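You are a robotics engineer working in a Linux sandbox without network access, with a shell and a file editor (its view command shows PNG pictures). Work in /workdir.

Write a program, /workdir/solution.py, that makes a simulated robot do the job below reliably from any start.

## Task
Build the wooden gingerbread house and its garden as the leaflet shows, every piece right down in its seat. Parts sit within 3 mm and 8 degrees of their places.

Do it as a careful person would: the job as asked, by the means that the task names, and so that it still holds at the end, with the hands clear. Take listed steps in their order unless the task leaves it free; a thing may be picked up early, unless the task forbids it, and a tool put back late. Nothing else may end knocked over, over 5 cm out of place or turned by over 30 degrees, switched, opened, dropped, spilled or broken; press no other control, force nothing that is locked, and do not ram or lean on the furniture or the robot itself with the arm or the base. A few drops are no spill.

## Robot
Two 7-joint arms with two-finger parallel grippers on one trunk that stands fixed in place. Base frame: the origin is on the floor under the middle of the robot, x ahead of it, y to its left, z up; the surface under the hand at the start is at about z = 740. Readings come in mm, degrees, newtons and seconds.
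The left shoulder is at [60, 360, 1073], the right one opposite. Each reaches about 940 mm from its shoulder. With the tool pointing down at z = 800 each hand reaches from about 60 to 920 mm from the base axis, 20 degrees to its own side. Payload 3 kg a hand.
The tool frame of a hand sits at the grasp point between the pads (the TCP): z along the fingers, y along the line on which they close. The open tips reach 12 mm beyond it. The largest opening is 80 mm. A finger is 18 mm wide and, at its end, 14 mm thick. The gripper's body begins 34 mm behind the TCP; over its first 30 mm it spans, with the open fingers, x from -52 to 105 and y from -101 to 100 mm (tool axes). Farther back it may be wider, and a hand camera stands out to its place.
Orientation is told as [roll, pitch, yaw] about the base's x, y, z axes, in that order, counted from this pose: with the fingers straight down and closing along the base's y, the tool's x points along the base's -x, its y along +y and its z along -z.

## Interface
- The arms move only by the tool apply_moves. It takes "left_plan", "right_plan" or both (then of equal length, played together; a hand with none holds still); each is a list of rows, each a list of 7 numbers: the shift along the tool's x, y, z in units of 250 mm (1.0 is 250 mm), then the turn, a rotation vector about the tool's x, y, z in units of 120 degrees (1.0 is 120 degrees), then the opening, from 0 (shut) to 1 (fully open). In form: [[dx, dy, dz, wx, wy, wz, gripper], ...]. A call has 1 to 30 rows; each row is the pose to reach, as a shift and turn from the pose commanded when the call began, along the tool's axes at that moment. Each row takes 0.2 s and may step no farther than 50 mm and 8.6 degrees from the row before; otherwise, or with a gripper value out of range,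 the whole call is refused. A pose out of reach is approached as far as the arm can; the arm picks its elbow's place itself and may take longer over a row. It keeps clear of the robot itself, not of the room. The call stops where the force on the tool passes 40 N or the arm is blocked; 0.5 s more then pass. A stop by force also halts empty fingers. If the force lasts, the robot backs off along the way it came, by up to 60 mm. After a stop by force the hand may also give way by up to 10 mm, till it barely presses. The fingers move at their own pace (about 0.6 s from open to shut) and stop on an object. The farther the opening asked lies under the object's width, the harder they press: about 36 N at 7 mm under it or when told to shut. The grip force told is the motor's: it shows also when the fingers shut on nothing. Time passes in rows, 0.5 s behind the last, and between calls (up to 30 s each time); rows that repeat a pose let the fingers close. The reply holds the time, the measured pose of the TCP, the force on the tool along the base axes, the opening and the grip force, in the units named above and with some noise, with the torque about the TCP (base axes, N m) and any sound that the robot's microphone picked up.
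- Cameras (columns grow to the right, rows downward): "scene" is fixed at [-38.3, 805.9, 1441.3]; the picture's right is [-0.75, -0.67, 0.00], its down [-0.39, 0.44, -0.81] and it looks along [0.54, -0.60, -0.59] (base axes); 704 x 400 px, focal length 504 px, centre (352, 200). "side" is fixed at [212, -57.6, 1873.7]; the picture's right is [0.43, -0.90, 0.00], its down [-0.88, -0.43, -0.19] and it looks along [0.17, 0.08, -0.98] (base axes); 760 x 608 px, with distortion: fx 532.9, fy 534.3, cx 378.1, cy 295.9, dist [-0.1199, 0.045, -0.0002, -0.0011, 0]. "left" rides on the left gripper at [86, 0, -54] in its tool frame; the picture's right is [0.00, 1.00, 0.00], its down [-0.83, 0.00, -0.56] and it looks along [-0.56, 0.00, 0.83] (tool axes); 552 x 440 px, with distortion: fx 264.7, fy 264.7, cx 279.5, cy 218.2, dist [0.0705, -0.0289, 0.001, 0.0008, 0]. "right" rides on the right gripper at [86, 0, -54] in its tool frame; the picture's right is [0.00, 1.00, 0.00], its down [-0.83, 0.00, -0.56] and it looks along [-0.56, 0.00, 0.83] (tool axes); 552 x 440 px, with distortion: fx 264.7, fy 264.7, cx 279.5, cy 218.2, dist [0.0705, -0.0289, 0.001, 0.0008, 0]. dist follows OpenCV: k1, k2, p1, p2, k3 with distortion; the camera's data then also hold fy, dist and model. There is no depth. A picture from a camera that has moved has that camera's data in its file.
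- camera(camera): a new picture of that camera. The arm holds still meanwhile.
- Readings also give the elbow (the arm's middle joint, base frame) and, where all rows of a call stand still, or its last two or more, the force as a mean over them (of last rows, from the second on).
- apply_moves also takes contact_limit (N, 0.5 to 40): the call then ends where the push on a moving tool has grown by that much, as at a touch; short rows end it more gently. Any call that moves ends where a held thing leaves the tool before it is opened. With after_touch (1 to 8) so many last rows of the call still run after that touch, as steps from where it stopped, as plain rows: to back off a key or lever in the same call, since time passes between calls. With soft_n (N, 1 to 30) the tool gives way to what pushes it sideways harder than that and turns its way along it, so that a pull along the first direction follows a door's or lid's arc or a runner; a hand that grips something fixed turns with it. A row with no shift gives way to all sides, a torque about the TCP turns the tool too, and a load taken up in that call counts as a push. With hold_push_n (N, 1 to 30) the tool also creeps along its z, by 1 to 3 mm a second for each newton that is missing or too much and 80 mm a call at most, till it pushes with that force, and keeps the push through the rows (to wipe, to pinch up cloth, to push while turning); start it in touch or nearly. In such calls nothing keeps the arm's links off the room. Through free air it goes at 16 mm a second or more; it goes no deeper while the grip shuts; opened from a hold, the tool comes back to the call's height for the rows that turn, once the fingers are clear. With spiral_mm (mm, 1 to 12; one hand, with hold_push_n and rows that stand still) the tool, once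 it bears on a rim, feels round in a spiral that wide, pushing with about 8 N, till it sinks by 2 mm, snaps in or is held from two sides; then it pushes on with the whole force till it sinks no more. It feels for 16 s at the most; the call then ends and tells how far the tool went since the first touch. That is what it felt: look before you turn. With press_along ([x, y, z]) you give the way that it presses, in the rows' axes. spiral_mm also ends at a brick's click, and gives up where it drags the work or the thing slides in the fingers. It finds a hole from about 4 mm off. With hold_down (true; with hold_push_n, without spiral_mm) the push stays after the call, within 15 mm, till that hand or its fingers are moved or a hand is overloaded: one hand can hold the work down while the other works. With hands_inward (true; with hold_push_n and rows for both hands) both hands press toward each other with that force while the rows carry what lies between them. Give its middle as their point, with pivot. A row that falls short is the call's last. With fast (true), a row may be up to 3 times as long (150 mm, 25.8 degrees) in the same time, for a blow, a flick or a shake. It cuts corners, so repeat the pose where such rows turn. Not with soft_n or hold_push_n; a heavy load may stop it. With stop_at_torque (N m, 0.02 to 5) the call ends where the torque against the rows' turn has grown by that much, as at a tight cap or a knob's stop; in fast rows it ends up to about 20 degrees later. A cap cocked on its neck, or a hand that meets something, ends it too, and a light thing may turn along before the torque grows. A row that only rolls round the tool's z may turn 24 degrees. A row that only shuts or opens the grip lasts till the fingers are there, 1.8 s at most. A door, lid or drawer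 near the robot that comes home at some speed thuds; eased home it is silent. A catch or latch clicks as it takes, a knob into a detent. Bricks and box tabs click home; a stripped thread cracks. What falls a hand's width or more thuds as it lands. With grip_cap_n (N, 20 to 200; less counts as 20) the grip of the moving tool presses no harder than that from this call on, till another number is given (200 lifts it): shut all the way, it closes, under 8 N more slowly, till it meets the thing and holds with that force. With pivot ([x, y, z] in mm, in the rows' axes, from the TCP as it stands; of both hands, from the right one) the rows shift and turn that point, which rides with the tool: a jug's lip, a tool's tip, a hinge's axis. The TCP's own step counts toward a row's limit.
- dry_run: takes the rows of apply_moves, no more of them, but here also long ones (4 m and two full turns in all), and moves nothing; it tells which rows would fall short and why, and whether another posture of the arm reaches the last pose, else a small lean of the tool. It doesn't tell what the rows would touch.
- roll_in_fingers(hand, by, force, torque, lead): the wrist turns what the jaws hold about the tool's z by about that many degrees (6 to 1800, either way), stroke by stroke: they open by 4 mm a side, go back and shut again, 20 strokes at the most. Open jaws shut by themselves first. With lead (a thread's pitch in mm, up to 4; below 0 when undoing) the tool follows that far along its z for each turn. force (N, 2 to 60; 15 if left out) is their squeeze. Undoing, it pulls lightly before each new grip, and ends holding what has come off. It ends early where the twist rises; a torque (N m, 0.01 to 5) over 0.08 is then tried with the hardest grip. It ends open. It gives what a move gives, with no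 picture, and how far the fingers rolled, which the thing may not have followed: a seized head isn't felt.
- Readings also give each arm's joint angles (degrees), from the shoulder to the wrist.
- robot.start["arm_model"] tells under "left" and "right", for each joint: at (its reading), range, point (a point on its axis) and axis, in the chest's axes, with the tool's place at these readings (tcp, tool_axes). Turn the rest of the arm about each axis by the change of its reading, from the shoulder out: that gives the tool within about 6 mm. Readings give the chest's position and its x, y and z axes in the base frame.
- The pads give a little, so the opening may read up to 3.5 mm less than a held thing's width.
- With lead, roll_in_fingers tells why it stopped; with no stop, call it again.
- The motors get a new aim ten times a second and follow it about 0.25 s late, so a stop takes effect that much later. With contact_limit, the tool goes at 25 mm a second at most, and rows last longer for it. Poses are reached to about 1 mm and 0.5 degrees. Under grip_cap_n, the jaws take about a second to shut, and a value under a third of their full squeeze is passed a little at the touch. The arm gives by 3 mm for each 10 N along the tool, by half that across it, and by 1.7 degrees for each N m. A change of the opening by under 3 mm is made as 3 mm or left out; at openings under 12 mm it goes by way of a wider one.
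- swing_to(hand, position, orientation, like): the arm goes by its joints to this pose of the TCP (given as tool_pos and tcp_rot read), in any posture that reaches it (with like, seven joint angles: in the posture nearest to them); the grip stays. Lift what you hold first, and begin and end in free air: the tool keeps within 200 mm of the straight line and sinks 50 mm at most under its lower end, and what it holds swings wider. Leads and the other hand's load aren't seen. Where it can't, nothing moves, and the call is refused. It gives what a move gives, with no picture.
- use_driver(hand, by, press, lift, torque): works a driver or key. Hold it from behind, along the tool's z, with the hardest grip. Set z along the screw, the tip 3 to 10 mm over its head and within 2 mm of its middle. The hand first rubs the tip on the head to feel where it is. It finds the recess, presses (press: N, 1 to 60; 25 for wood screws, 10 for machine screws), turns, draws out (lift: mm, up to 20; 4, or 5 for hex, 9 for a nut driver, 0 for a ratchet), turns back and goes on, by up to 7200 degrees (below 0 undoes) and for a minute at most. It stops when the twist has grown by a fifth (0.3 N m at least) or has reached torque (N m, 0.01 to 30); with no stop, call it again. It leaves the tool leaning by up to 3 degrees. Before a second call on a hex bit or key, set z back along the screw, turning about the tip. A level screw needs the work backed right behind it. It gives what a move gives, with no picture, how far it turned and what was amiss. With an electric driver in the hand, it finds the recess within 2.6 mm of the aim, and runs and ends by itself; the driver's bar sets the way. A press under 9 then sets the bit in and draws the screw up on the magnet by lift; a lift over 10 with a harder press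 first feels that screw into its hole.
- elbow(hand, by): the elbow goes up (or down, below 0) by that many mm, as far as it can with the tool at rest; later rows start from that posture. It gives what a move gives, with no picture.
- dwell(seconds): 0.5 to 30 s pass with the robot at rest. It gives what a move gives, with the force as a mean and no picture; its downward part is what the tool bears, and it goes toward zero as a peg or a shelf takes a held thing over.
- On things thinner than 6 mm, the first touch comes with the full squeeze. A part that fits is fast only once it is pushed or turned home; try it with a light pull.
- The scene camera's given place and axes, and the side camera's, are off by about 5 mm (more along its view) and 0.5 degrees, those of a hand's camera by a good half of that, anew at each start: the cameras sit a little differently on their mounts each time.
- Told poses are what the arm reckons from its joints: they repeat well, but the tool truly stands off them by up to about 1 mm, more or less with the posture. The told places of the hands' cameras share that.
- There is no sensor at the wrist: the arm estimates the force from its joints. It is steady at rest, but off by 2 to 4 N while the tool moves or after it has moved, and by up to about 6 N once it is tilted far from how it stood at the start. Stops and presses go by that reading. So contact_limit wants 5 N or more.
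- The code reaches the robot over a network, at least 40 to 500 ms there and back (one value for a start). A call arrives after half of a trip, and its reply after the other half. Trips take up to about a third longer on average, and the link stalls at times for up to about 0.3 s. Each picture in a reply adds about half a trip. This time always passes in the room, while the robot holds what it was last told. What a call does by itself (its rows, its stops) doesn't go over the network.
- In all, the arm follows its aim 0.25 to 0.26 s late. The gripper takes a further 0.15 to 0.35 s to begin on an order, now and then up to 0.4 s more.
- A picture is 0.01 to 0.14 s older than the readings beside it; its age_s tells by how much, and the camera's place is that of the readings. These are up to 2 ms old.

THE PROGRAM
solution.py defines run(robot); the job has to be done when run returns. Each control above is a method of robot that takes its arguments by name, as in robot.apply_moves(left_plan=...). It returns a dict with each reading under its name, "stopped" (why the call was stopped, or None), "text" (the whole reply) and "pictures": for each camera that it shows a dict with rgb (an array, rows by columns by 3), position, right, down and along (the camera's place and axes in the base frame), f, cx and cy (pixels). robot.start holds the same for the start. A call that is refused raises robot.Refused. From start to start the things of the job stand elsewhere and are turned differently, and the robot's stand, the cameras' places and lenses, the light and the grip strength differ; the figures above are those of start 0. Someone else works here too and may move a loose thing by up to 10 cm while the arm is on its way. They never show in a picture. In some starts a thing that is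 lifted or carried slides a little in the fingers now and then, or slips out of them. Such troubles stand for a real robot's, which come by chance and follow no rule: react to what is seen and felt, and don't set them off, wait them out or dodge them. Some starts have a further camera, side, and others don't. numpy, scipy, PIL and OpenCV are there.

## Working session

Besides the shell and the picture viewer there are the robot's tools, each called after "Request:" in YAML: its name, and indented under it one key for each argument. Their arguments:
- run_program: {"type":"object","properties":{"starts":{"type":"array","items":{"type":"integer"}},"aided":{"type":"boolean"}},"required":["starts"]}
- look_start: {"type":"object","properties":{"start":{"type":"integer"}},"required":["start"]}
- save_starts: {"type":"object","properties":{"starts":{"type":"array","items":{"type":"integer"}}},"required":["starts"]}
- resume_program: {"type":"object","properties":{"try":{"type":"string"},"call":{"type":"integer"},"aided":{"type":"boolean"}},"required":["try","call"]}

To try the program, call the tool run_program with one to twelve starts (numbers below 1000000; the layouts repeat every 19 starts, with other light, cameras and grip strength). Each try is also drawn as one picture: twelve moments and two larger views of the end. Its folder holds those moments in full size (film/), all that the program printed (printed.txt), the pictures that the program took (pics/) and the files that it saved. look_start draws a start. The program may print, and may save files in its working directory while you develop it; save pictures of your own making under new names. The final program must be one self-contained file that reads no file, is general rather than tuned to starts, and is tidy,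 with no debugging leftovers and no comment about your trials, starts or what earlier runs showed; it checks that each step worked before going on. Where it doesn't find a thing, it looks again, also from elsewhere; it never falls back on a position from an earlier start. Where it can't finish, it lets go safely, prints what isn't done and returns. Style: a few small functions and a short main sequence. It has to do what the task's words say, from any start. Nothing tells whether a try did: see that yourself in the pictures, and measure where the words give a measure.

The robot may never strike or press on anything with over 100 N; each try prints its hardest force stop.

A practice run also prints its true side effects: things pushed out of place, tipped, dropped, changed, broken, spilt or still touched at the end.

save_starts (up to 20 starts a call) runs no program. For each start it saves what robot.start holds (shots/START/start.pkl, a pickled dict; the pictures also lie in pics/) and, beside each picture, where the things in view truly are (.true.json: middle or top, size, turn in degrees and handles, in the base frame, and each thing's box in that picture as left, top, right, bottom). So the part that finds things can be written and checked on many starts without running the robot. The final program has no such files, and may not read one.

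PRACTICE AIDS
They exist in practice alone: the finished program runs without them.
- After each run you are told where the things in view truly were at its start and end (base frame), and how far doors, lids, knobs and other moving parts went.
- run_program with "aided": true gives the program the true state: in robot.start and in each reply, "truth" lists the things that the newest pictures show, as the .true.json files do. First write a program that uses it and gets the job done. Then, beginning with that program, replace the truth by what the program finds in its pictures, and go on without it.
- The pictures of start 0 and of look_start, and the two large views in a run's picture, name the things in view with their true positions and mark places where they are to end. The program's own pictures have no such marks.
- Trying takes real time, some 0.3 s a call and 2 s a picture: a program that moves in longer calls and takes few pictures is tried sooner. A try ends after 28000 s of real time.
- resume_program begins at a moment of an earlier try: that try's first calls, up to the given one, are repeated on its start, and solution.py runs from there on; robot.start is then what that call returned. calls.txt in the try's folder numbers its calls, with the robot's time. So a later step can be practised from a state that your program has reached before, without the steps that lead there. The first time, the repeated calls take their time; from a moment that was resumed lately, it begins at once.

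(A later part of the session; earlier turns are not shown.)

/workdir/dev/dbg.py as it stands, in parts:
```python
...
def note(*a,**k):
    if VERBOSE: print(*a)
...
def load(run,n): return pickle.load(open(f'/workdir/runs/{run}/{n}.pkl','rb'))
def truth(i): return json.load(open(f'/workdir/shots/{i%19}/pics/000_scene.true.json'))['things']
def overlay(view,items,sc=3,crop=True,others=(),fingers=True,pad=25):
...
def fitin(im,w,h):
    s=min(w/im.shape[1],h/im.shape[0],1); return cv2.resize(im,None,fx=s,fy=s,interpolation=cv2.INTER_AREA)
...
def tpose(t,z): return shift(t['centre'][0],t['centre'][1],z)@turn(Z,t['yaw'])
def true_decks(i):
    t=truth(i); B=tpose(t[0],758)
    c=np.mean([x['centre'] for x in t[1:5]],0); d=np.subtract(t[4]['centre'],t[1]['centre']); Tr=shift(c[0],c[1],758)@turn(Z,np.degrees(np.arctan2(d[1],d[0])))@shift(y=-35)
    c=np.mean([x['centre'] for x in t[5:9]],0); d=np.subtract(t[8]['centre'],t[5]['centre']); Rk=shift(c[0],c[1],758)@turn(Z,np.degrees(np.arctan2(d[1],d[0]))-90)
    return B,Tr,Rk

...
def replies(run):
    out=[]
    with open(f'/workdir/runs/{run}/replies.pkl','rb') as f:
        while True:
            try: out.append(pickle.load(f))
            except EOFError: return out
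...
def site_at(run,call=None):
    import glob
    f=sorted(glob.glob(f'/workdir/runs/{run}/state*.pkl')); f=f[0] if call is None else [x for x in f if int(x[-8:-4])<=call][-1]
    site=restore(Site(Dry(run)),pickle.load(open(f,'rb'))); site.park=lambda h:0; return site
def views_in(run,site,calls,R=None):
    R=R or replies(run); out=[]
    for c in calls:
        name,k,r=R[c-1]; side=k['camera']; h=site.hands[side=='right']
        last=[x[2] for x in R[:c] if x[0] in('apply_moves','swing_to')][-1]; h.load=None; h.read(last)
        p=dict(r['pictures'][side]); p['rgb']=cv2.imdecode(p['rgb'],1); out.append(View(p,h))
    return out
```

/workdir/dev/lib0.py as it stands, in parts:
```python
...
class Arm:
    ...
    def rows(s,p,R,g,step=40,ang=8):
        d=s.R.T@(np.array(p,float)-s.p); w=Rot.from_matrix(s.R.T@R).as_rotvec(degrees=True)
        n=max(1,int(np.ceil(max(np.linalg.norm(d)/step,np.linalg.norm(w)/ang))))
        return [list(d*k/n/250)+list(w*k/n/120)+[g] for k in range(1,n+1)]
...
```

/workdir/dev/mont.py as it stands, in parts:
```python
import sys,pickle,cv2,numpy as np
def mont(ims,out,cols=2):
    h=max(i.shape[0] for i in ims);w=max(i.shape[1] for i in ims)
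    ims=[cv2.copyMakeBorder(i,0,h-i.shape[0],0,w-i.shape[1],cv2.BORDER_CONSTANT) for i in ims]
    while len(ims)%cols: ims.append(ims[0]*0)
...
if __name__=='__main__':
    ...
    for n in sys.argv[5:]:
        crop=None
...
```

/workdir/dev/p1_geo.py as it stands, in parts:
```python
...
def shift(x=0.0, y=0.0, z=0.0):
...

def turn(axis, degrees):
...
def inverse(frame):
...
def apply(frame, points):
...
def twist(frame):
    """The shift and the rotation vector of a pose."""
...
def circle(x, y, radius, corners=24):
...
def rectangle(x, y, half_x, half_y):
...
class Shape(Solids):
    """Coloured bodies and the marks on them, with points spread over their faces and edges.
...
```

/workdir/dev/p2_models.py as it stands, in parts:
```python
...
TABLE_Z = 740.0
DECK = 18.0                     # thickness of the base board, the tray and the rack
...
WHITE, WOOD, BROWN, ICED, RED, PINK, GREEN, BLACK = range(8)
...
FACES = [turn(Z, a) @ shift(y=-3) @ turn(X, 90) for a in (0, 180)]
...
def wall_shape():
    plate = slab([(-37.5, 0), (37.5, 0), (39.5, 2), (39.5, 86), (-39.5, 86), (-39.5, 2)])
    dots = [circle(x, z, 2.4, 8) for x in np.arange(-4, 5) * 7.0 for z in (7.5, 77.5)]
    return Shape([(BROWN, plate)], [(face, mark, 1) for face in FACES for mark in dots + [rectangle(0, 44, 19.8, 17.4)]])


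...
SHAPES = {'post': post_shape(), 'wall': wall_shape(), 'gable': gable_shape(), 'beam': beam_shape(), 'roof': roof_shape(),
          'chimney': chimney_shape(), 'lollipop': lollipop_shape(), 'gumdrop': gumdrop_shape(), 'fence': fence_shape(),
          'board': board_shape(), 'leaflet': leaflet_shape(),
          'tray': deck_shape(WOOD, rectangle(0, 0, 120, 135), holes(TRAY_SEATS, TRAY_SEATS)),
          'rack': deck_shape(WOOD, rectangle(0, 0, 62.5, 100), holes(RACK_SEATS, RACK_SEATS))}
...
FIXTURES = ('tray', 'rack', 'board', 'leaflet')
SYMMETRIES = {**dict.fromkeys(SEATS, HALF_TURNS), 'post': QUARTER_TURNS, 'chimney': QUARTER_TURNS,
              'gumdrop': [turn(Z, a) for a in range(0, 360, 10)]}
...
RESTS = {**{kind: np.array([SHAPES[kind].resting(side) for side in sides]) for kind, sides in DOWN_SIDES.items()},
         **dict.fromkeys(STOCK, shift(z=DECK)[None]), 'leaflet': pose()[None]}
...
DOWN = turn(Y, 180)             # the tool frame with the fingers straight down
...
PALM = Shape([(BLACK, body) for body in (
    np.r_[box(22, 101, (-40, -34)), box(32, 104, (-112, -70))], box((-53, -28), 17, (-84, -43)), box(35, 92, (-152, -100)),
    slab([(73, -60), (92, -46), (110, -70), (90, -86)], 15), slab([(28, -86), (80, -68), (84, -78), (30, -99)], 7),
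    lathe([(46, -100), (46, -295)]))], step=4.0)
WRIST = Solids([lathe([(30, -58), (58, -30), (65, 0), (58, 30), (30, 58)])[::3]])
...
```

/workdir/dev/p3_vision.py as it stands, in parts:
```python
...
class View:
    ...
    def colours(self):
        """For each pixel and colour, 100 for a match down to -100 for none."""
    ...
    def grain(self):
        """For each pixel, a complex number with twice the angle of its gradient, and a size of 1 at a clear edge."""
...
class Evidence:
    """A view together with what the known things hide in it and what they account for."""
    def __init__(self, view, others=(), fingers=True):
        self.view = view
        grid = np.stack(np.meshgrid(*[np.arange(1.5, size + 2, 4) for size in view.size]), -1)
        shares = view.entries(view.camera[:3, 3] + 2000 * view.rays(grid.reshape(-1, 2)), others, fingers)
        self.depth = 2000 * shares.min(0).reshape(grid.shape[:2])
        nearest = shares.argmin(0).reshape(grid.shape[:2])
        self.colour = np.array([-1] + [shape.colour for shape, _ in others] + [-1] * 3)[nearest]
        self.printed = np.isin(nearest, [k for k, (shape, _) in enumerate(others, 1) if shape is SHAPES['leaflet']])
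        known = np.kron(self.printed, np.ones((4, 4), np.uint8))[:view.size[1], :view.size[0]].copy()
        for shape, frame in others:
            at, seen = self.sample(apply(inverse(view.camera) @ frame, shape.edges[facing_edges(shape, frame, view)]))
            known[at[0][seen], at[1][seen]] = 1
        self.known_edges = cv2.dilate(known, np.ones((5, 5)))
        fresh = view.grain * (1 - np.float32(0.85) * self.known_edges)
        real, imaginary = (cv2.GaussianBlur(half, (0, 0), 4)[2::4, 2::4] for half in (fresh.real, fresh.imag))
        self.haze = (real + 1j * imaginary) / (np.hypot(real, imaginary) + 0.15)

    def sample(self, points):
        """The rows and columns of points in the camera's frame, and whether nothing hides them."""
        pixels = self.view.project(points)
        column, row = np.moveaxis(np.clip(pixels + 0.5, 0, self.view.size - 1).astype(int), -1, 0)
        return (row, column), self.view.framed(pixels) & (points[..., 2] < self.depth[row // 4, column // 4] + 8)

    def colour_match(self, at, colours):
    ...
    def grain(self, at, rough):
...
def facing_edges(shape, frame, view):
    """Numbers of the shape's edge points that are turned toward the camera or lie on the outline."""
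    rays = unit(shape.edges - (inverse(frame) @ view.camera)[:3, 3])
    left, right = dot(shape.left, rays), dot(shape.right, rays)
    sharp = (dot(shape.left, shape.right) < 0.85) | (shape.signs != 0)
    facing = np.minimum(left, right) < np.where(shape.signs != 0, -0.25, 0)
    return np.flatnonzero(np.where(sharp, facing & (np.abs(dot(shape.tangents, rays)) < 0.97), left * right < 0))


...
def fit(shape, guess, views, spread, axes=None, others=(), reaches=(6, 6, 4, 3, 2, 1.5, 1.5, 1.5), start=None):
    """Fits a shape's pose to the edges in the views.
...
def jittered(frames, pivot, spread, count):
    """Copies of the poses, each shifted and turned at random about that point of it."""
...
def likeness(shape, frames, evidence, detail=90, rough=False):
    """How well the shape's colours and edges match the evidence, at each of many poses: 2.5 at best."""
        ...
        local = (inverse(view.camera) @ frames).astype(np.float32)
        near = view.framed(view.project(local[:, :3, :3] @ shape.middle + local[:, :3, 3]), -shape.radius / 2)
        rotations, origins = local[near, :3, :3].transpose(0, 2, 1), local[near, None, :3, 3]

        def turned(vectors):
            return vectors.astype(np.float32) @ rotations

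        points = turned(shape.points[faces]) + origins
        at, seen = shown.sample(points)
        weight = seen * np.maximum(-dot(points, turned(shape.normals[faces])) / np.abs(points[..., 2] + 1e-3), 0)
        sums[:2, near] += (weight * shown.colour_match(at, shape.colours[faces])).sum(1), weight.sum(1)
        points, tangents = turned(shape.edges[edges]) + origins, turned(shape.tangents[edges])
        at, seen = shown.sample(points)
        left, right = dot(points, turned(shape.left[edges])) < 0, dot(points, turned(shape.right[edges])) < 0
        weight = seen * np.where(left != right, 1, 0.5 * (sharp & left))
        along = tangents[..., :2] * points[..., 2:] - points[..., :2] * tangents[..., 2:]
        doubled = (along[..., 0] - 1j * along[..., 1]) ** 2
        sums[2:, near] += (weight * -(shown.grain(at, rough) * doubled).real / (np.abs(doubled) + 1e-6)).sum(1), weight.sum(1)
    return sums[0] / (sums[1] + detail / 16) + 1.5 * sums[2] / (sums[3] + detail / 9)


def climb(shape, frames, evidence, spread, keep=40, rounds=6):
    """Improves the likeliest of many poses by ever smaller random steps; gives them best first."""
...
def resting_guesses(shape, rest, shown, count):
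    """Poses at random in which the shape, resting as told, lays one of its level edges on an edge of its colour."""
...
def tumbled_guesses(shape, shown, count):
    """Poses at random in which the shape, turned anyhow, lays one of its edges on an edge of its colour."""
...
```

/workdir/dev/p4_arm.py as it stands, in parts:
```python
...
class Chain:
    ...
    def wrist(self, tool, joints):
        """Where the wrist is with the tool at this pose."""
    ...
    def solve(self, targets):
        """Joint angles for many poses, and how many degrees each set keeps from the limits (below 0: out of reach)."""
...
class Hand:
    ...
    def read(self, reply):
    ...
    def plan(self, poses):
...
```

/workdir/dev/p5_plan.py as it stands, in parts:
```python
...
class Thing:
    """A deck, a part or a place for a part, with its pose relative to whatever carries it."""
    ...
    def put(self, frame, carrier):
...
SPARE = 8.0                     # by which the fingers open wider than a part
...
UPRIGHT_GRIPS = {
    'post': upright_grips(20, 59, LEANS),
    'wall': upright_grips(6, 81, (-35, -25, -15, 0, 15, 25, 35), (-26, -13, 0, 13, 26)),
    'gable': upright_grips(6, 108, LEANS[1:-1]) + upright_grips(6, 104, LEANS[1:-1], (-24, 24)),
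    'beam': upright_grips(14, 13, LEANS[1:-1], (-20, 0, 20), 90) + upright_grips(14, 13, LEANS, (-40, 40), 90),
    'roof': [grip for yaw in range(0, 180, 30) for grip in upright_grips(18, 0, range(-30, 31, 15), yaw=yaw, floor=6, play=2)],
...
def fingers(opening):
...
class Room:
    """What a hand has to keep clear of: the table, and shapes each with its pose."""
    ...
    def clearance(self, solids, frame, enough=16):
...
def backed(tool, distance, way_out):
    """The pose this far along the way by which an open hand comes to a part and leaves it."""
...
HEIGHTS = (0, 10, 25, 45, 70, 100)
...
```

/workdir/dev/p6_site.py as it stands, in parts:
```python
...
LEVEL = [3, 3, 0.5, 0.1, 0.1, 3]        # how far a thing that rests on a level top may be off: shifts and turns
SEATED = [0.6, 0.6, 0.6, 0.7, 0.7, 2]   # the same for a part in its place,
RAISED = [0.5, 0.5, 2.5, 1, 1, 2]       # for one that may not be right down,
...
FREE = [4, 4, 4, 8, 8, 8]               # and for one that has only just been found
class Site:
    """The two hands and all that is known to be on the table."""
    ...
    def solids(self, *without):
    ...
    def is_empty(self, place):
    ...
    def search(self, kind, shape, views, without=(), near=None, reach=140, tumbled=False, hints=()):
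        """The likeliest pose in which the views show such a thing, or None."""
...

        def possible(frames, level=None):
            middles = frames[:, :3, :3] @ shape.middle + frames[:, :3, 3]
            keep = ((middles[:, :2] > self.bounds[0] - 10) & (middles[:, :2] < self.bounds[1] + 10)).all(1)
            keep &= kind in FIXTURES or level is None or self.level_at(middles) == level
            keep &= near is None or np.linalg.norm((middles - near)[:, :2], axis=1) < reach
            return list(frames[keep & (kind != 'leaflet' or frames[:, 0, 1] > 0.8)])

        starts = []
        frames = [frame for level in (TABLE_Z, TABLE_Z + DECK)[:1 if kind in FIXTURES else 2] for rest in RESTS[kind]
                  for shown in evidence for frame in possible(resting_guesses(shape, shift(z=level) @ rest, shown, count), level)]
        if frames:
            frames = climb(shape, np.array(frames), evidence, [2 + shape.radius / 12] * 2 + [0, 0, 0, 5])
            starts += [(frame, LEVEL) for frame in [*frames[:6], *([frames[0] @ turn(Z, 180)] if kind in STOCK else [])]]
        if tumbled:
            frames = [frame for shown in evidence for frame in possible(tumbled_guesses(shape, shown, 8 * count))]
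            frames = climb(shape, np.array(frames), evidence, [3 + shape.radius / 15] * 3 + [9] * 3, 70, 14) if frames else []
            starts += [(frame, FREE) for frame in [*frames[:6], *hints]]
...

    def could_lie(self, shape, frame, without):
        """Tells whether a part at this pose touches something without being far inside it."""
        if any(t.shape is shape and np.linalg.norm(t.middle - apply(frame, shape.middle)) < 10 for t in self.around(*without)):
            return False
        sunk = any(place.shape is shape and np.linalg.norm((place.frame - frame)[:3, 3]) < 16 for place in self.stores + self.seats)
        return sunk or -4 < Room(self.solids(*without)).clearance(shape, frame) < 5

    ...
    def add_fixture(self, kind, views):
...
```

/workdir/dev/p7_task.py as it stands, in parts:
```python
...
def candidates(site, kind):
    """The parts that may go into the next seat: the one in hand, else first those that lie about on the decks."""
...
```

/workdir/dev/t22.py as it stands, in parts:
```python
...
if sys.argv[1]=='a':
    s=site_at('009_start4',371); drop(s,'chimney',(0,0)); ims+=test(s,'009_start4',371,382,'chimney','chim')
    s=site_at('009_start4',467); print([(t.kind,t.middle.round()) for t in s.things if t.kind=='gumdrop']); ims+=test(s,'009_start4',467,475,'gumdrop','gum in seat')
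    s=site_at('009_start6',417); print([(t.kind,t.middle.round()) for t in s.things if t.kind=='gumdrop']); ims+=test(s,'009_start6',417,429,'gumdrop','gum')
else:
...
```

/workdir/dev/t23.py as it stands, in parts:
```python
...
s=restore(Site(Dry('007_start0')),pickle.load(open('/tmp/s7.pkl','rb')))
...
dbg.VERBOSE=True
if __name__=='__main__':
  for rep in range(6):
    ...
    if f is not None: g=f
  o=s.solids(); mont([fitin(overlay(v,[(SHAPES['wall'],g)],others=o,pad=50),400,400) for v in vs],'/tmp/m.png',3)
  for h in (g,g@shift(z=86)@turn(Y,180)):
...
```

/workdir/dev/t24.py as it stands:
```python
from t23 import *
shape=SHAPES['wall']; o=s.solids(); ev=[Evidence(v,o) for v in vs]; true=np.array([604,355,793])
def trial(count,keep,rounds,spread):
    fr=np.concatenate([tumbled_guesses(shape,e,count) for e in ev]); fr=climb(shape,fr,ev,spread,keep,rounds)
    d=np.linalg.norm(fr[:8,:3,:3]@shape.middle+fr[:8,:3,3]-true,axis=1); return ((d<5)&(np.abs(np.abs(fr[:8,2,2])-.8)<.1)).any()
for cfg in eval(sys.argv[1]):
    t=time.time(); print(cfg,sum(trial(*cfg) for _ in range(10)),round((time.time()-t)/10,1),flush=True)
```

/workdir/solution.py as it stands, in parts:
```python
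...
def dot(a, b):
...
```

```bash
cd /workdir/dev; cat > t25.py <<'E'
from t23 import *
shape=SHAPES['wall']; o=s.solids(); ev=[Evidence(v,o) for v in vs]; true=np.array([604,355,793])
while (g:=s.search('wall',shape,vs,tumbled=True)) is None: pass
print('true',[likeness(shape,g[None],ev,d,r) for d in(14,60) for r in(0,1)])
for sc in (2,4,8):
    J=jittered(g[None],shape.middle,[sc]*3+[sc*1.5]*3,200); print(sc,[np.percentile(likeness(shape,J,ev,d,r),[25,50,75]) for d in(14,60) for r in(0,1)])
fr=np.concatenate([tumbled_guesses(shape,e,9000) for e in ev])
for d,r in((14,0),(14,1),(60,0),(60,1)): print(d,r,np.percentile(likeness(shape,fr,ev,d,r),[50,94,99,99.85]))
print('near',(np.linalg.norm(fr[:,:3,:3]@shape.middle+fr[:,:3,3]-true,axis=1)<15).sum(),((np.linalg.norm(fr[:,:3,:3]@shape.middle+fr[:,:3,3]-true,axis=1)<15)&(np.abs(fr[:,:3,1]@g[:3,1])>.95)).sum())
fr=climb(shape,fr,ev,[7]*3+[9]*3,70,14)
for f in fr[:8]: print(apply(f,shape.middle).round(),f[2,:3].round(1),likeness(shape,f[None],ev,60,1),likeness(shape,f[None],ev,60),round(Room(o).clearance(shape,f),1))
ims=[fitin(overlay(vs[k],[(shape,f)],others=o,pad=50),300,300) for f in fr[:8:2] for k in (0,2,4)]
e=ev[2]; ims+=[np.uint8(np.dstack([np.abs(e.haze)*255]*3)).repeat(2,0).repeat(2,1)[::-1,::-1],np.uint8(np.clip(np.dstack([np.abs(vs[2].grain)*255,e.known_edges*120,vs[2].colours[...,BROWN]+100]),0,255))[::-1,::-1]]
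mont(ims,'/tmp/m.png',5)
E
OMP_NUM_THREADS=1 python t25.py 2>&1 | sed 's/np.float..//g; s/array//g' | cut -c1-210
```

```text
search wall [(([639., 368., 814.]), (-0.82), (0.58), (0.25))]
search wall [(([645., 337., 814.]), (-0.81), (0.44), (0.29)), (([641., 372., 816.]), (-0.61), (0.43), (0.28))]
search wall [(([645., 337., 814.]), (0.82), (0.43), (0.28))]
search wall [(([638., 374., 814.]), (0.59), (0.49), (0.21))]
search wall [(([640., 373., 816.]), (-0.65), (0.42), (0.23))]
search wall [(([640., 372., 816.]), (-0.64), (0.43), (0.27))]
search wall [(([646., 374., 811.]), (0.8), (0.48), (0.36))]
search wall [(([644., 371., 812.]), (-0.81), (0.42), (0.32)), (([641., 373., 815.]), (-0.62), (0.43), (0.27))]
search wall [(([604., 355., 793.]), (0.8), (0.83), (0.75)), (([638., 373., 815.]), (-0.59), (0.53), (0.33))]
true [([1.11]), ([0.98]), ([0.9]), ([0.82])]
2 [([0.37, 0.53, 0.7 ]), ([0.55, 0.69, 0.82]), ([0.47, 0.59, 0.7 ]), ([0.69, 0.78, 0.84])]
4 [([0.12, 0.29, 0.46]), ([0.34, 0.49, 0.65]), ([0.3 , 0.43, 0.54]), ([0.54, 0.66, 0.75])]
8 [([-0.04,  0.08,  0.23]), ([0.1 , 0.23, 0.39]), ([0.06, 0.17, 0.3 ]), ([0.19, 0.32, 0.48])]
14 0 [-0.5   0.23  0.51  0.76]
14 1 [-0.5   0.28  0.61  0.91]
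60 0 [-0.48  0.14  0.33  0.48]
60 1 [-0.49  0.19  0.44  0.64]
near 701 47
[618. 342. 735.] [-0.5  0.8 -0.3] [1.27] [1.04] -41.9
[629. 341. 744.] [-0.4  0.9  0.3] [1.27] [1.03] -25.4
[620. 367. 745.] [-0.6  0.8 -0.3] [1.25] [1.01] -33.7
[619. 367. 743.] [-0.6  0.8 -0.2] [1.31] [1.01] -33.9
[651. 334. 799.] [-0.4  0.   0.9] [1.17] [0.99] -5.2
[651. 340. 785.] [-0.3  0.3  0.9] [1.02] [0.93] -5.6
[605. 356. 795.] [-0.   0.6 -0.8] [0.99] [0.91] -2.9
[653. 324. 799.] [-0.3 -0.2 -1. ] [1.08] [0.89] -5.8
```

View /tmp/m.png

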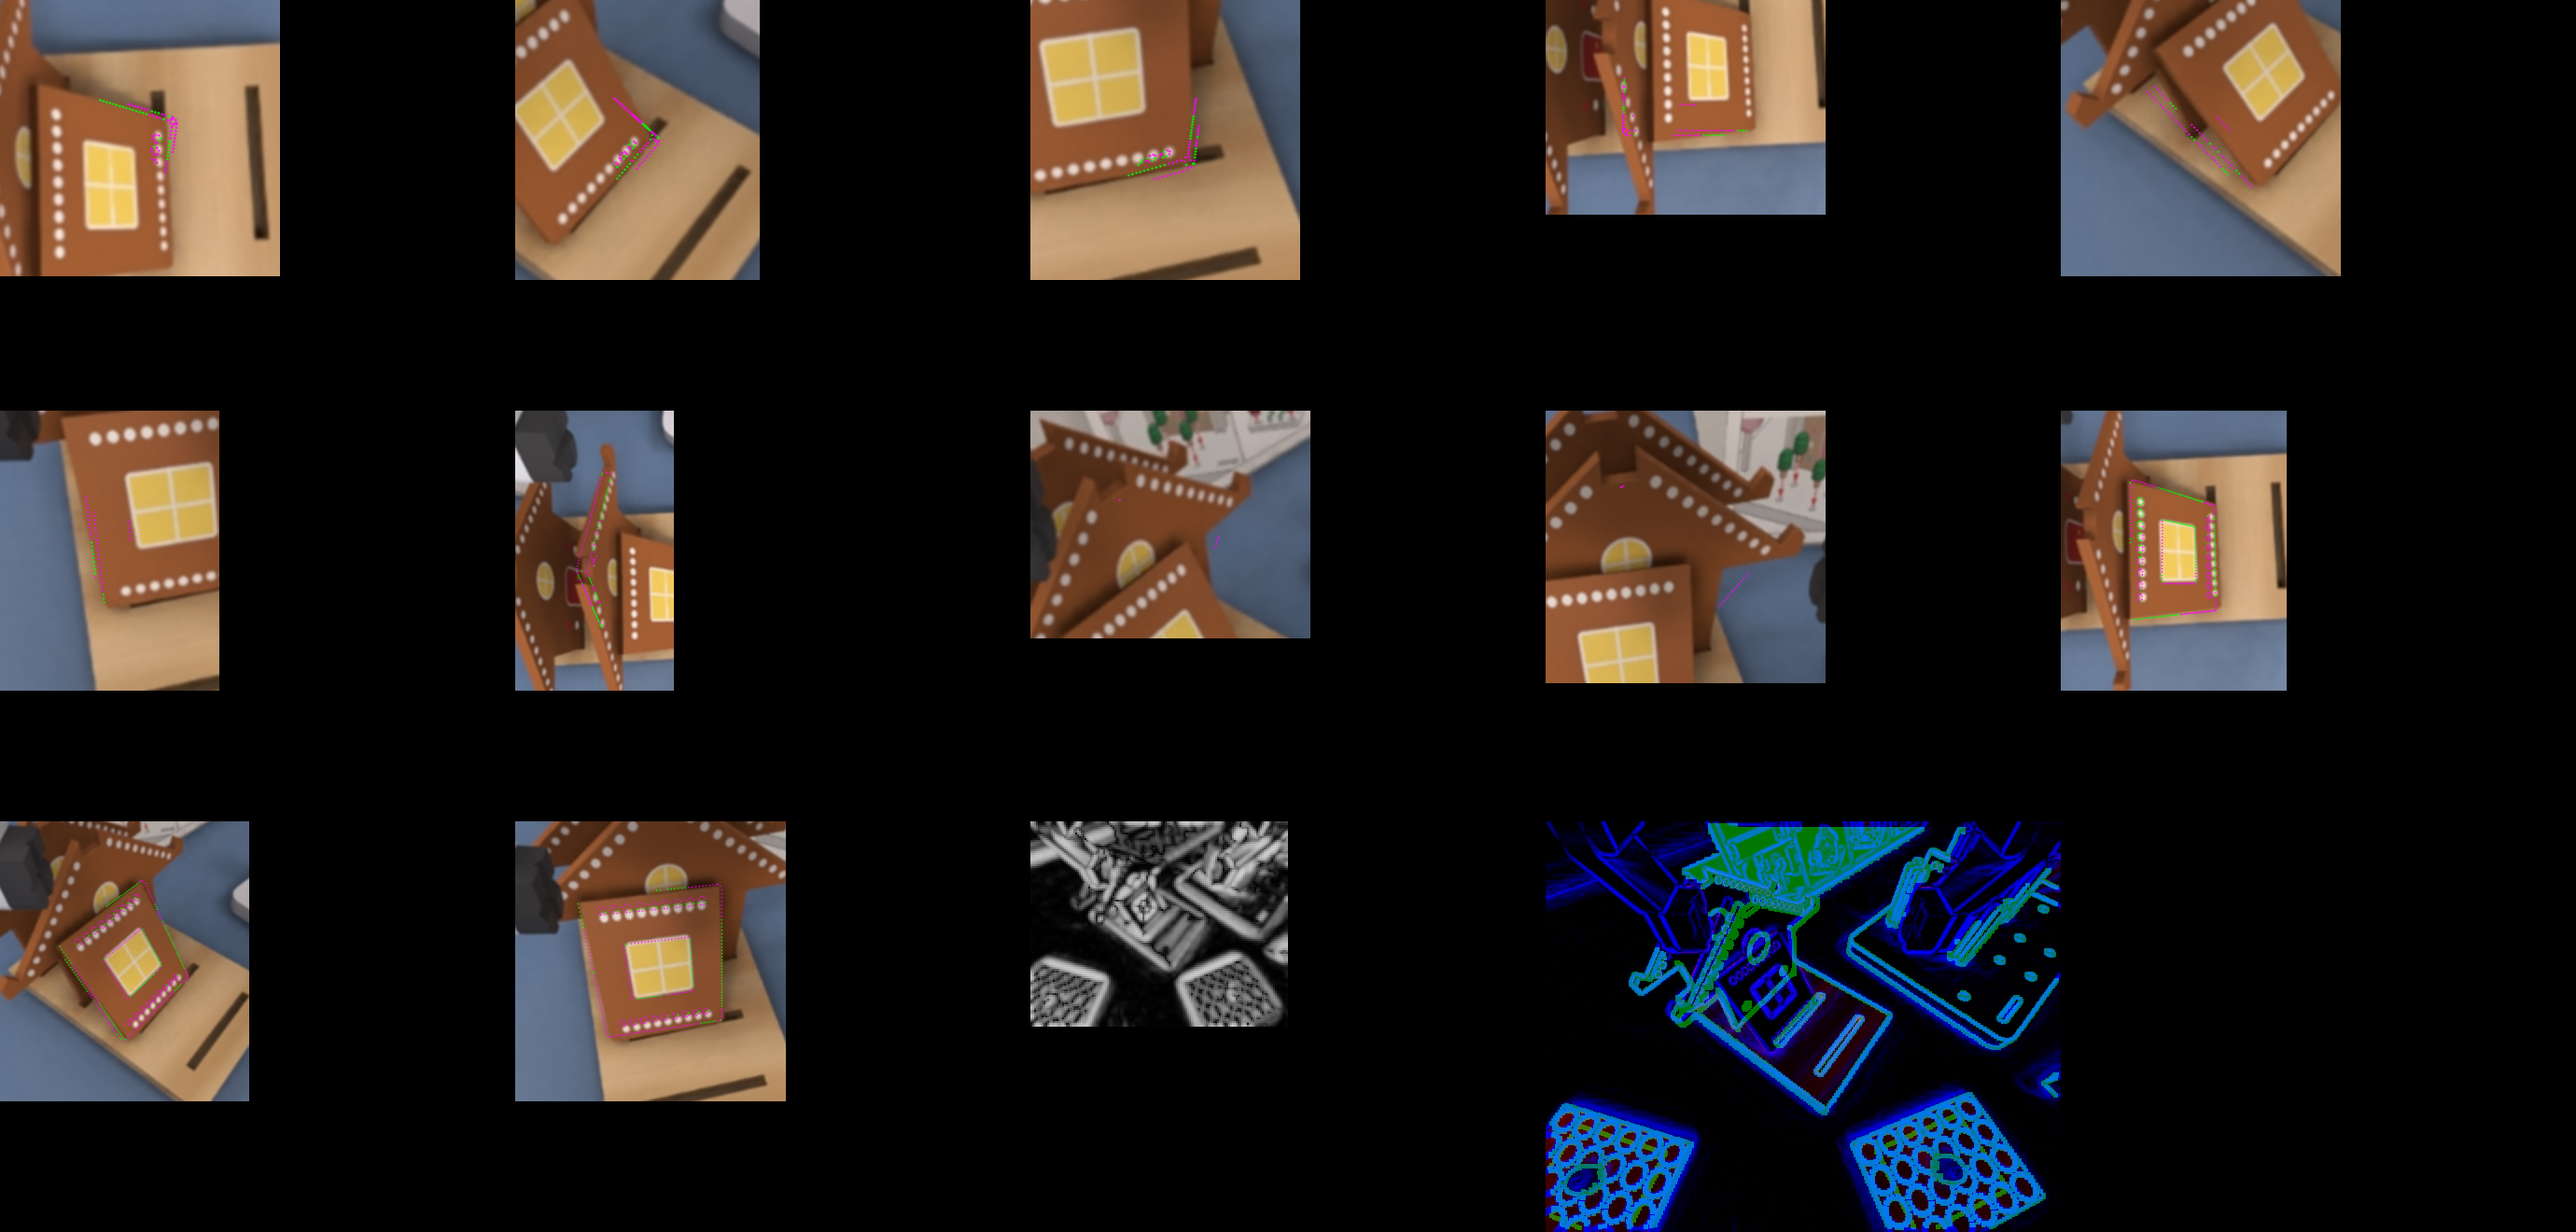

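```bash
cd /workdir/dev; python - <<'E'
s=open('p3_vision.py').read()
s=s.replace('''        """The rows and columns of points in the camera's frame, and whether nothing hides them."""''','''        """The rows and columns of points in the camera's frame, whether they show, and whether a thing hides them."""''')
s=s.replace('''        return (row, column), self.view.framed(pixels) & (points[..., 2] < self.depth[row // 4, column // 4] + 8)
''','''        depth = self.depth[row // 4, column // 4]
        framed, clear = self.view.framed(pixels), points[..., 2] < depth + 6
        return (row, column), framed & clear, framed & ~clear & (depth > 110)
''')
s=s.replace("            at, seen = self.sample(apply(","            at, seen, _ = self.sample(apply(")
s=s.replace('''        at, seen = shown.sample(points)
        weight = seen * np.maximum(-dot(points, turned(shape.normals[faces])) / np.abs(points[..., 2] + 1e-3), 0)
        sums[:2, near] += (weight * shown.colour_match(at, shape.colours[faces])).sum(1), weight.sum(1)
''','''        at, seen, hidden = shown.sample(points)
        weight = np.maximum(-dot(points, turned(shape.normals[faces])) / np.abs(points[..., 2] + 1e-3), 0)
        sums[:2, near] += dot(weight, seen * shown.colour_match(at, shape.colours[faces])), dot(weight, seen + 0.6 * hidden)
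''')
s=s.replace('''        at, seen = shown.sample(points)
        left, right''','''        at, seen, hidden = shown.sample(points)
        left, right''')
s=s.replace("        weight = seen * np.where(left != right, 1, 0.5 * (sharp & left))\n","        weight = np.where(left != right, 1, 0.5 * (sharp & left))\n")
s=s.replace("        sums[2:, near] += (weight * -(shown.grain(at, rough) * doubled).real / (np.abs(doubled) + 1e-6)).sum(1), weight.sum(1)\n",
"        match = -(shown.grain(at, rough) * doubled).real / (np.abs(doubled) + 1e-6)\n        sums[2:, near] += dot(weight, seen * match), dot(weight, seen + 0.6 * hidden)\n")
open('p3_vision.py','w').write(s)
E
export OMP_NUM_THREADS=1; (python t24.py "[(9000,70,14,[7]*3+[9]*3),(27000,70,14,[7]*3+[9]*3),(9000,200,14,[7]*3+[9]*3)]" > /tmp/a.txt 2>&1 &  python t24.py "[(3000,70,14,[7]*3+[9]*3),(9000,70,20,[10]*3+[15]*3),(18000,140,22,[7]*3+[11]*3)]" > /tmp/b.txt 2>&1; wait); cat /tmp/a.txt /tmp/b.txt
```

```text
(9000, 70, 14, [7, 7, 7, 9, 9, 9]) 10 3.1
(27000, 70, 14, [7, 7, 7, 9, 9, 9]) 10 6.4
(9000, 200, 14, [7, 7, 7, 9, 9, 9]) 10 5.6
(3000, 70, 14, [7, 7, 7, 9, 9, 9]) 10 2.0
(9000, 70, 20, [10, 10, 10, 15, 15, 15]) 10 4.0
(18000, 140, 22, [7, 7, 7, 11, 11, 11]) 10 7.6
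```

```bash
cd /workdir/dev; python - <<'E'
s=open('p6_site.py').read()
a=s.index("        starts = []\n"); b=s.index("    def could_lie")
s=s[:a]+'''        def judged(frame, spread):
            frame, share = fit(shape, frame, views, spread, others=others)
            likely = kind in FIXTURES or share > 0.45 and self.could_lie(shape, frame, without)
            return likely * share * likeness(shape, frame[None], evidence, 200)[0] * (0.93 if spread is FREE else 1), frame, spread

        frames = [frame for level in (TABLE_Z, TABLE_Z + DECK)[:1 if kind in FIXTURES else 2] for rest in RESTS[kind]
                  for shown in evidence for frame in possible(resting_guesses(shape, shift(z=level) @ rest, shown, count), level)]
        frames = climb(shape, np.array(frames), evidence, [2 + shape.radius / 12] * 2 + [0, 0, 0, 5]) if frames else []
        results = [judged(frame, LEVEL) for frame in frames[:5]] + [judged(frame, FREE) for frame in hints]
        if tumbled:
            frames = [frame for shown in evidence for frame in possible(tumbled_guesses(shape, shown, 8 * count))]
            frames = climb(shape, np.array(frames), evidence, [3 + shape.radius / 15] * 3 + [9] * 3, 90, 14) if frames else []
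            results += [judged(frame, FREE) for frame in frames[:6]]
            results += [judged(place.frame, RAISED) for place in self.stores + self.seats if place.kind == kind and self.is_empty(place)]
        if not results:
            return None
        _, frame, spread = max(results, key=lambda result: result[0])
        results += [judged(frame @ shift(*shape.middle) @ turn(axis, 180) @ shift(*-shape.middle), spread)
                    for axis in (X, Y, Z) if spread is FREE or abs(frame[2, :3] @ axis) > 0.99]
        score, frame, _ = max(results, key=lambda result: result[0])
        note('search', kind, [(apply(f, shape.middle).round(), round(f[2, 2], 2), round(c, 2)) for c, f, _ in sorted(results, key=lambda r: -r[0])[:4]], views=views, show=[(shape, frame)], others=others)  #D
        return frame if score > (0.25 if kind in FIXTURES else 0.35) else None

'''+s[b:]
open('p6_site.py','w').write(s)
E
cat > t26.py <<'E'
from t20 import *
import re
for run in ('009_start3','009_start4','009_start6'):
  R=replies(run); L=open(f'../runs/{run}/log.txt').read().split('\n')
  for kind in ('wall','gable'):
    c=[int(re.search(r' c(\d+)',l)[1]) for l in L if f'LEG {kind}' in l][0]; s=site_at(run,c)
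    cams=[n for n in range(1,c+8) if R[n-1][0]=='camera']; vs=views_in(run,s,cams[:5]+cams[-2:],R)
    for v in vs: v.tool=v.tool
    part=[t for t in s.things if t.kind==kind and t.place in s.stores][0]; o=s.solids(part); f,sh=fit(part.shape,part.frame,vs,SEATED,others=o); out=[]
    if kind=='wall':
      for name,m in (('win',[rectangle(0,44,19.8,17.4)]),('top',[circle(x,77.5,2.4,8) for x in np.arange(-4,5)*7.]),('bot',[circle(x,7.5,2.4,8) for x in np.arange(-4,5)*7.]),('plate',[])):
        S=Shape([(BROWN,part.shape.hulls[0].points)],[(face,x,1) for face in FACES for x in m])
        if m:
            k=S.signs!=0
            for a in('edges','tangents','left','right','signs','steps'): setattr(S,a,getattr(S,a)[k])
        g,s2=fit(S,f,vs,[1,.01,2,.01,.01,.01],f,others=o); out.append((name,twist(inverse(f)@g)[[0,2]].round(2).tolist(),round(float(s2),2)))
      print(run,round(sh,2),out)
      if run=='009_start4': mont([fitin(overlay(v,[(part.shape,f)],others=o,pad=10,sc=5),500,500) for v in vs[3:]],'/tmp/m.png',2)
E
OMP_NUM_THREADS=1 python t26.py
```

```text
009_start3 0.85 [('win', [0.0, 0.72], 0.94), ('top', [-0.03, -0.47], 0.93), ('bot', [0.0, 0.0], 0.0), ('plate', [0.07, -0.03], 0.8)]
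009_start4 0.82 [('win', [-0.03, 1.11], 0.92), ('top', [-0.05, -0.48], 0.9), ('bot', [0.0, 0.0], 0.0), ('plate', [0.05, -0.09], 0.77)]
009_start6 0.86 [('win', [-0.2, 0.3], 0.91), ('top', [-0.19, -0.61], 0.9), ('bot', [0.0, 0.0], 0.0), ('plate', [0.13, 0.08], 0.84)]
```

View /tmp/m.png

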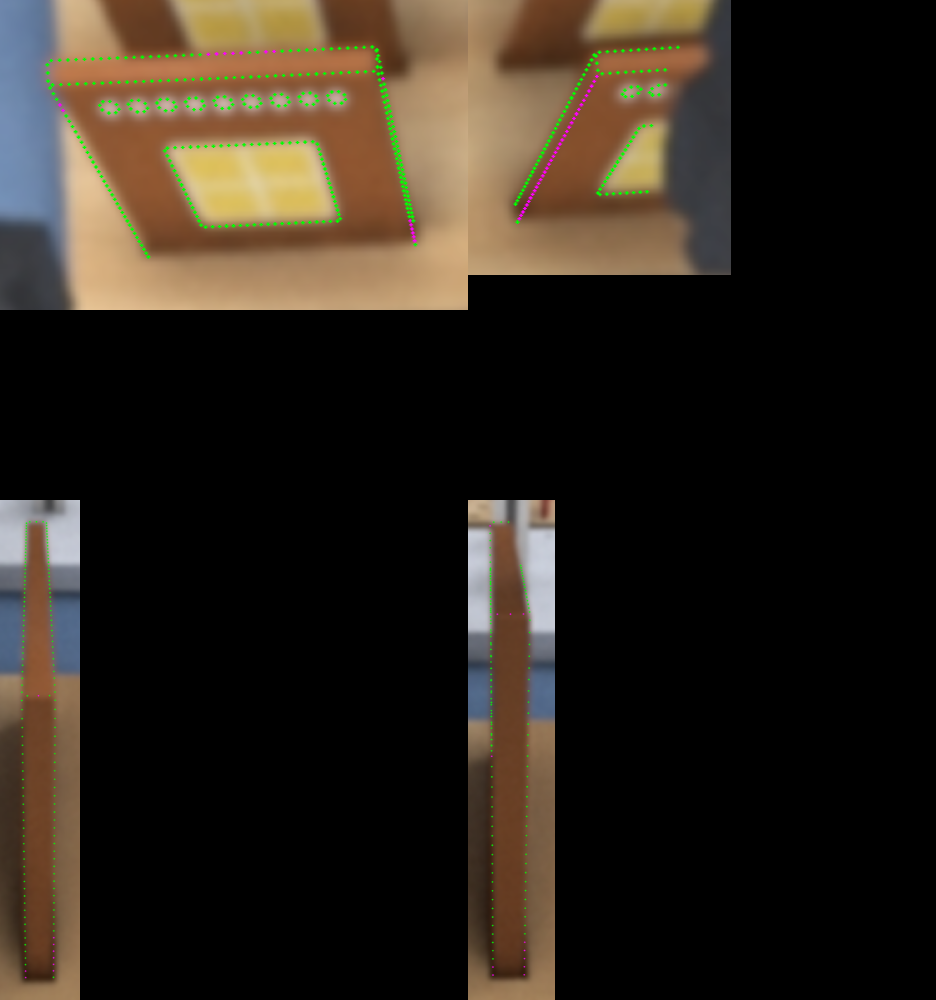

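```bash
cd /workdir/dev; sed -i 's/for z in (7.5, 77.5)/for z in (7.5, 77)/; s/rectangle(0, 44, 19.8, 17.4)/rectangle(0, 45, 19.8, 17.4)/' p2_models.py
cat > t27.py <<'E'
from t23 import *
shape=SHAPES['wall']; o=s.solids(); f=s.search('wall',shape,vs,tumbled=True)
for name,m in (('win',[rectangle(0,45,19.8,17.4)]),('top',[circle(x,77,2.4,8) for x in np.arange(-4,5)*7.]),('bot',[circle(x,7.5,2.4,8) for x in np.arange(-4,5)*7.]),('plate',[])):
    S=Shape([(BROWN,shape.hulls[0].points)],[(face,x,1) for face in FACES for x in m])
    if m:
        k=S.signs!=0
        for a in('edges','tangents','left','right','signs','steps'): setattr(S,a,getattr(S,a)[k])
    g,s2=fit(S,f,vs,[1,.01,2,.01,.01,.01],f,others=o); print(name,twist(inverse(f)@g)[[0,2]].round(2).tolist(),round(float(s2),2))
E
cat > t13.py <<'E'
from dbg import *
class R:
    def dry_run(s,**k): return {'text':''}
def truth_site(i):
    r=R(); r.start=pickle.load(open(f'../shots/{i}/start.pkl','rb')); site=Site(r); site.park=lambda h:0; B,Tr,Rk=true_decks(i); t=truth(i)
    site.bounds=np.array([[min(x['centre'][0] for x in t[9:])-50,-620],[1000,640]])
    L=shift(B[0,3]+230,B[1,3],740)@turn(Z,-90)
    for k,f in(('tray',Tr),('rack',Rk),('board',B),('leaflet',L)):
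        site.search=lambda *a,**kw:f; site.add_fixture(k,[])
    for k,j,z in(('beam',9,746),('roof',10,746),('roof',11,746),('chimney',12,751),('gumdrop',15,752)):
        f=tpose(t[j],z)
        if t[j]['tilt']>45: f=tpose(t[j],740)@RESTS[k][1]
        site.things.append(Thing(k,f))
    return site
def simulate(site,part,seat,n=5):
    s=''
    for _ in range(n):
        leg=plan(site,part,seat)
        if not leg: s+='FAIL'; break
        s+=f"{leg.hand.side[0]}{leg.cost:.0f}w{leg.grip.width}/{np.degrees(np.arcsin(-leg.grip.frame[2,0])):.0f}"
        pl=leg.place; leg.hand.load=None
        if leg.taker:
            h,g=leg.taker; part.carrier,part.local,part.place,h.load,h.grip=h,inverse(g.frame),None,part,g; s+='>H>'; continue
        part.put(pl.frame if pl.depth else shift(z=-2)@pl.frame,pl.carrier); part.place=pl if pl.depth else None
        if pl is seat: break
        s+='>o>' if pl.depth else '>_>'
    for h in site.hands: h.load=None
    part.put(seat.frame,seat.carrier); part.place=seat
    return s
if __name__=='__main__':
  for i in map(int,sys.argv[1:]):
    site=truth_site(i); g=site.things[-1].local; out=[]; t=time.time()
    for seat in site.seats:
        free=candidates(site,seat.kind)
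        if not free: site.things.append(Thing('gumdrop',g)); free=site.things[-1:]
        t0=time.time(); s=simulate(site,free[0],seat)
        out.append(seat.kind[:2]+':'+s+(f'({time.time()-t0:.0f}s)' if time.time()-t0>5 else ''))
    print(i,' '.join(out),round(time.time()-t),flush=True)
E
export OMP_NUM_THREADS=1; (python t27.py > /tmp/a.txt 2>&1 &  python t13.py 0 1 3 5 > /tmp/b.txt 2>&1; wait); cat /tmp/a.txt /tmp/b.txt | sed 's/np.float..//g; s/array//g'
```

```text
search wall [(([614., 360., 761.]), (-0.0), (0.0)), (([616., 362., 762.]), (-0.0), (0.0)), (([619., 363., 761.]), (0.0), (0.0)), (([622., 360., 761.]), (0.0), (0.0))]
Traceback (most recent call last):
  File "/workdir/dev/t27.py", line 8, in <module>
    g,s2=fit(S,f,vs,[1,.01,2,.01,.01,.01],f,others=o); print(name,twist(inverse(f)@g)[[0,2]].round(2).tolist(),round(float(s2),2))
         ~~~^^^^^^^^^^^^^^^^^^^^^^^^^^^^^^^^^^^^^^^^^
  File "/workdir/dev/p3_vision.py", line 194, in fit
    axes = pose(apply(guess, shape.middle)) if axes is None else axes
                ~~~~~^^^^^^^^^^^^^^^^^^^^^
  File "/workdir/dev/p1_geo.py", line 52, in apply
    return points @ frame[:3, :3].T + frame[:3, 3]
                    ~~~~~^^^^^^^^
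TypeError: 'NoneType' object is not subscriptable
0 po:l0w20/0 po:l0w20/0 po:l0w20/0 po:r0w20/0 wa:l6w6/-35 wa:l6w6/-35 ga:l0w6/0 ga:l0w6/0 be:r0w14/0 ro:r3w18/-10(6s) ro:l3w18/-10 ch:l0w24/0 lo:l0w10/10 lo:r0w10/10 gu:FAIL(36s) gu:FAIL(37s) gu:r2w18/20(6s) gu:r2w18/20(5s) fe:l4w56/-25 fe:l3w56/-25 107
1 po:l0w20/0 po:r0w20/0 po:r0w20/0 po:r0w20/0 wa:l6w6/35 wa:l6w6/-35 ga:l0w6/0 ga:l0w6/0 be:l1w14/10 ro:l3w18/-10(6s) ro:l4w18/-40 ch:l0w24/0 lo:r7w10/0>o>l1w10/10 lo:r0w10/10 gu:FAIL(43s) gu:FAIL(41s) gu:l2w18/20(6s) gu:l2w18/20(6s) fe:l4w56/-25 fe:r3w56/-25 119
3 po:r0w20/0 po:r0w20/0 po:r0w20/0 po:r0w20/0 wa:l6w6/-35 wa:l6w6/-35 ga:l0w6/0 ga:l0w6/0 be:l0w14/0 ro:r3w18/-10(6s) ro:l3w18/-10(7s) ch:r12w24/76 lo:r1w10/10 lo:r0w10/10 gu:FAIL(36s) gu:FAIL(35s) gu:r2w18/10(7s) gu:r2w18/10(7s) fe:r6w56/-40 fe:r3w56/-25 111
5 po:l0w20/0 po:l0w20/0 po:l0w20/0 po:l0w20/0 wa:l6w6/-35 wa:l6w6/-35 ga:l0w6/0 ga:l0w6/0 be:r0w14/0 ro:r3w18/-25(5s) ro:l3w18/10(5s) ch:r0w24/0 lo:l0w10/10 lo:l0w10/10 gu:FAIL(39s) gu:FAIL(39s) gu:r2w18/20(6s) gu:l2w18/20(6s) fe:l4w56/-25 fe:l3w56/-25 114
```

```bash
cd /workdir/dev; sed -i 's/return sunk or -4 < Room/return sunk or -7 < Room/' p6_site.py; cat > t16.py <<'E'
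from t13 import *
def advance_to(site,n):
    g=site.things[-1].local
    for seat in site.seats[:n]:
        free=[t for t in site.things if t.kind==seat.kind and t.place not in site.seats]
        if not free or seat.kind=='gumdrop': site.things.append(Thing('gumdrop',g)); free=site.things[-1:]
        part=free[0]; part.put(seat.frame,seat.carrier); part.place=seat
def explain(site,place,solids,grips,top=12):
    room=Room([*solids,(place.shape,place.frame)]); rows=[]
    cases=[(g,place.frame@tw@g.frame) for g in grips for tw in SYMMETRIES[place.kind]]
    cases=[c for c in cases if c[1][2,2]<-0.1]
    if not cases: print('no cases'); return
    T=np.array([c[1] for c in cases]); S=[h.chain.solve(shift(*40*place.way_out)@T) for h in site.hands]
    for k,(g,t) in enumerate(cases):
        p=[room.clearance(PALM,backed(t,z,place.way_out)) for z in HEIGHTS]; f=[room.clearance(fingers(g.width+SPARE),backed(t,z,place.way_out)) for z in HEIGHTS]
        w=[round(room.clearance(WRIST,h.chain.wrist(t,s[0][k]))) for h,s in zip(site.hands,S)]
        rows.append((-min(min(p),12)-3*min(min(f),1.4)+ (1+t[2,2])*8,g.width,Rotation.from_matrix((t@DOWN)[:3,:3]).as_euler('xyz',degrees=True).round(),np.round(p),round(min(f),1),'ik',S[0][1][k].round(),S[1][1][k].round(),'wrist',w,round(t[2,3]-207*t[2,2]-740)))
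    for r in sorted(rows,key=lambda r:r[0])[:top]: print(*r[1:])
if __name__=='__main__':
    i,n=int(sys.argv[1]),int(sys.argv[2]); site=truth_site(i); advance_to(site,n); seat=site.seats[n]
    part=[t for t in site.things if t.kind==seat.kind and t.place not in site.seats][0]
    print('seat',seat.kind); explain(site,seat,site.solids(part),UPRIGHT_GRIPS[seat.kind])
E
export OMP_NUM_THREADS=1; (python t27.py > /tmp/a.txt 2>&1 &  python t16.py 0 14 > /tmp/b.txt 2>&1; wait); cat /tmp/a.txt /tmp/b.txt | sed 's/np.float..//g; s/array//g'
```

```text
search wall [(([604., 355., 793.]), (0.79), (0.72)), (([604., 355., 793.]), (0.79), (0.7)), (([604., 355., 792.]), (-0.8), (0.58)), (([605., 355., 792.]), (-0.82), (0.41))]
win [-0.38, -0.14] 0.93
top [0.05, 0.07] 0.97
bot [-0.05, 0.27] 0.97
plate [-0.07, -0.81] 0.84
seat gumdrop
18 [  0. -35.  14.] [ 8.  8.  4.  1. 10. 16.] 1.5 ik 25.0 29.0 wrist [16, 16] 204
18 [ -0. -45.   4.] [ 2.  5.  5. 11. 16. 16.] 1.4 ik 8.0 29.0 wrist [16, 16] 181
18 [  0. -45.  14.] [ 2. 12. 10.  9. 16. 16.] 1.5 ik 20.0 18.0 wrist [16, 16] 181
18 [ -0. -35.   4.] [-1. -1.  1.  2. 13. 16.] 1.5 ik 15.0 25.0 wrist [16, 16] 204
18 [  0. -45.  24.] [ 2.  2. -2.  1. 11. 16.] 1.3 ik 25.0 9.0 wrist [16, 16] 181
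18 [  0. -35.  24.] [-4. -4. -7. -4.  5. 16.] 1.4 ik 23.0 21.0 wrist [16, 16] 204
18 [   0.   35. -156.] [-8. -4. -7. -4.  5. 16.] 1.4 ik 37.0 21.0 wrist [16, 16] 204
18 [  0. -20.  14.] [-2. -4. -9. -9.  4. 16.] 1.3 ik 24.0 45.0 wrist [16, 16] 228
18 [   0.   35. -166.] [-8. -6.  3.  8. 12. 16.] 1.5 ik 38.0 29.0 wrist [16, 16] 204
18 [   0.   45. -156.] [-7. -2. -2.  1. 11. 16.] 1.3 ik 37.0 9.0 wrist [16, 16] 181
18 [   0.   40. -156.] [-8. -3. -5. -1.  8. 16.] 1.1 ik 37.0 14.0 wrist [16, 16] 193
18 [   0.   45. -166.] [-9. -4.  5. 13. 16. 16.] 1.5 ik 18.0 18.0 wrist [16, 16] 181
```

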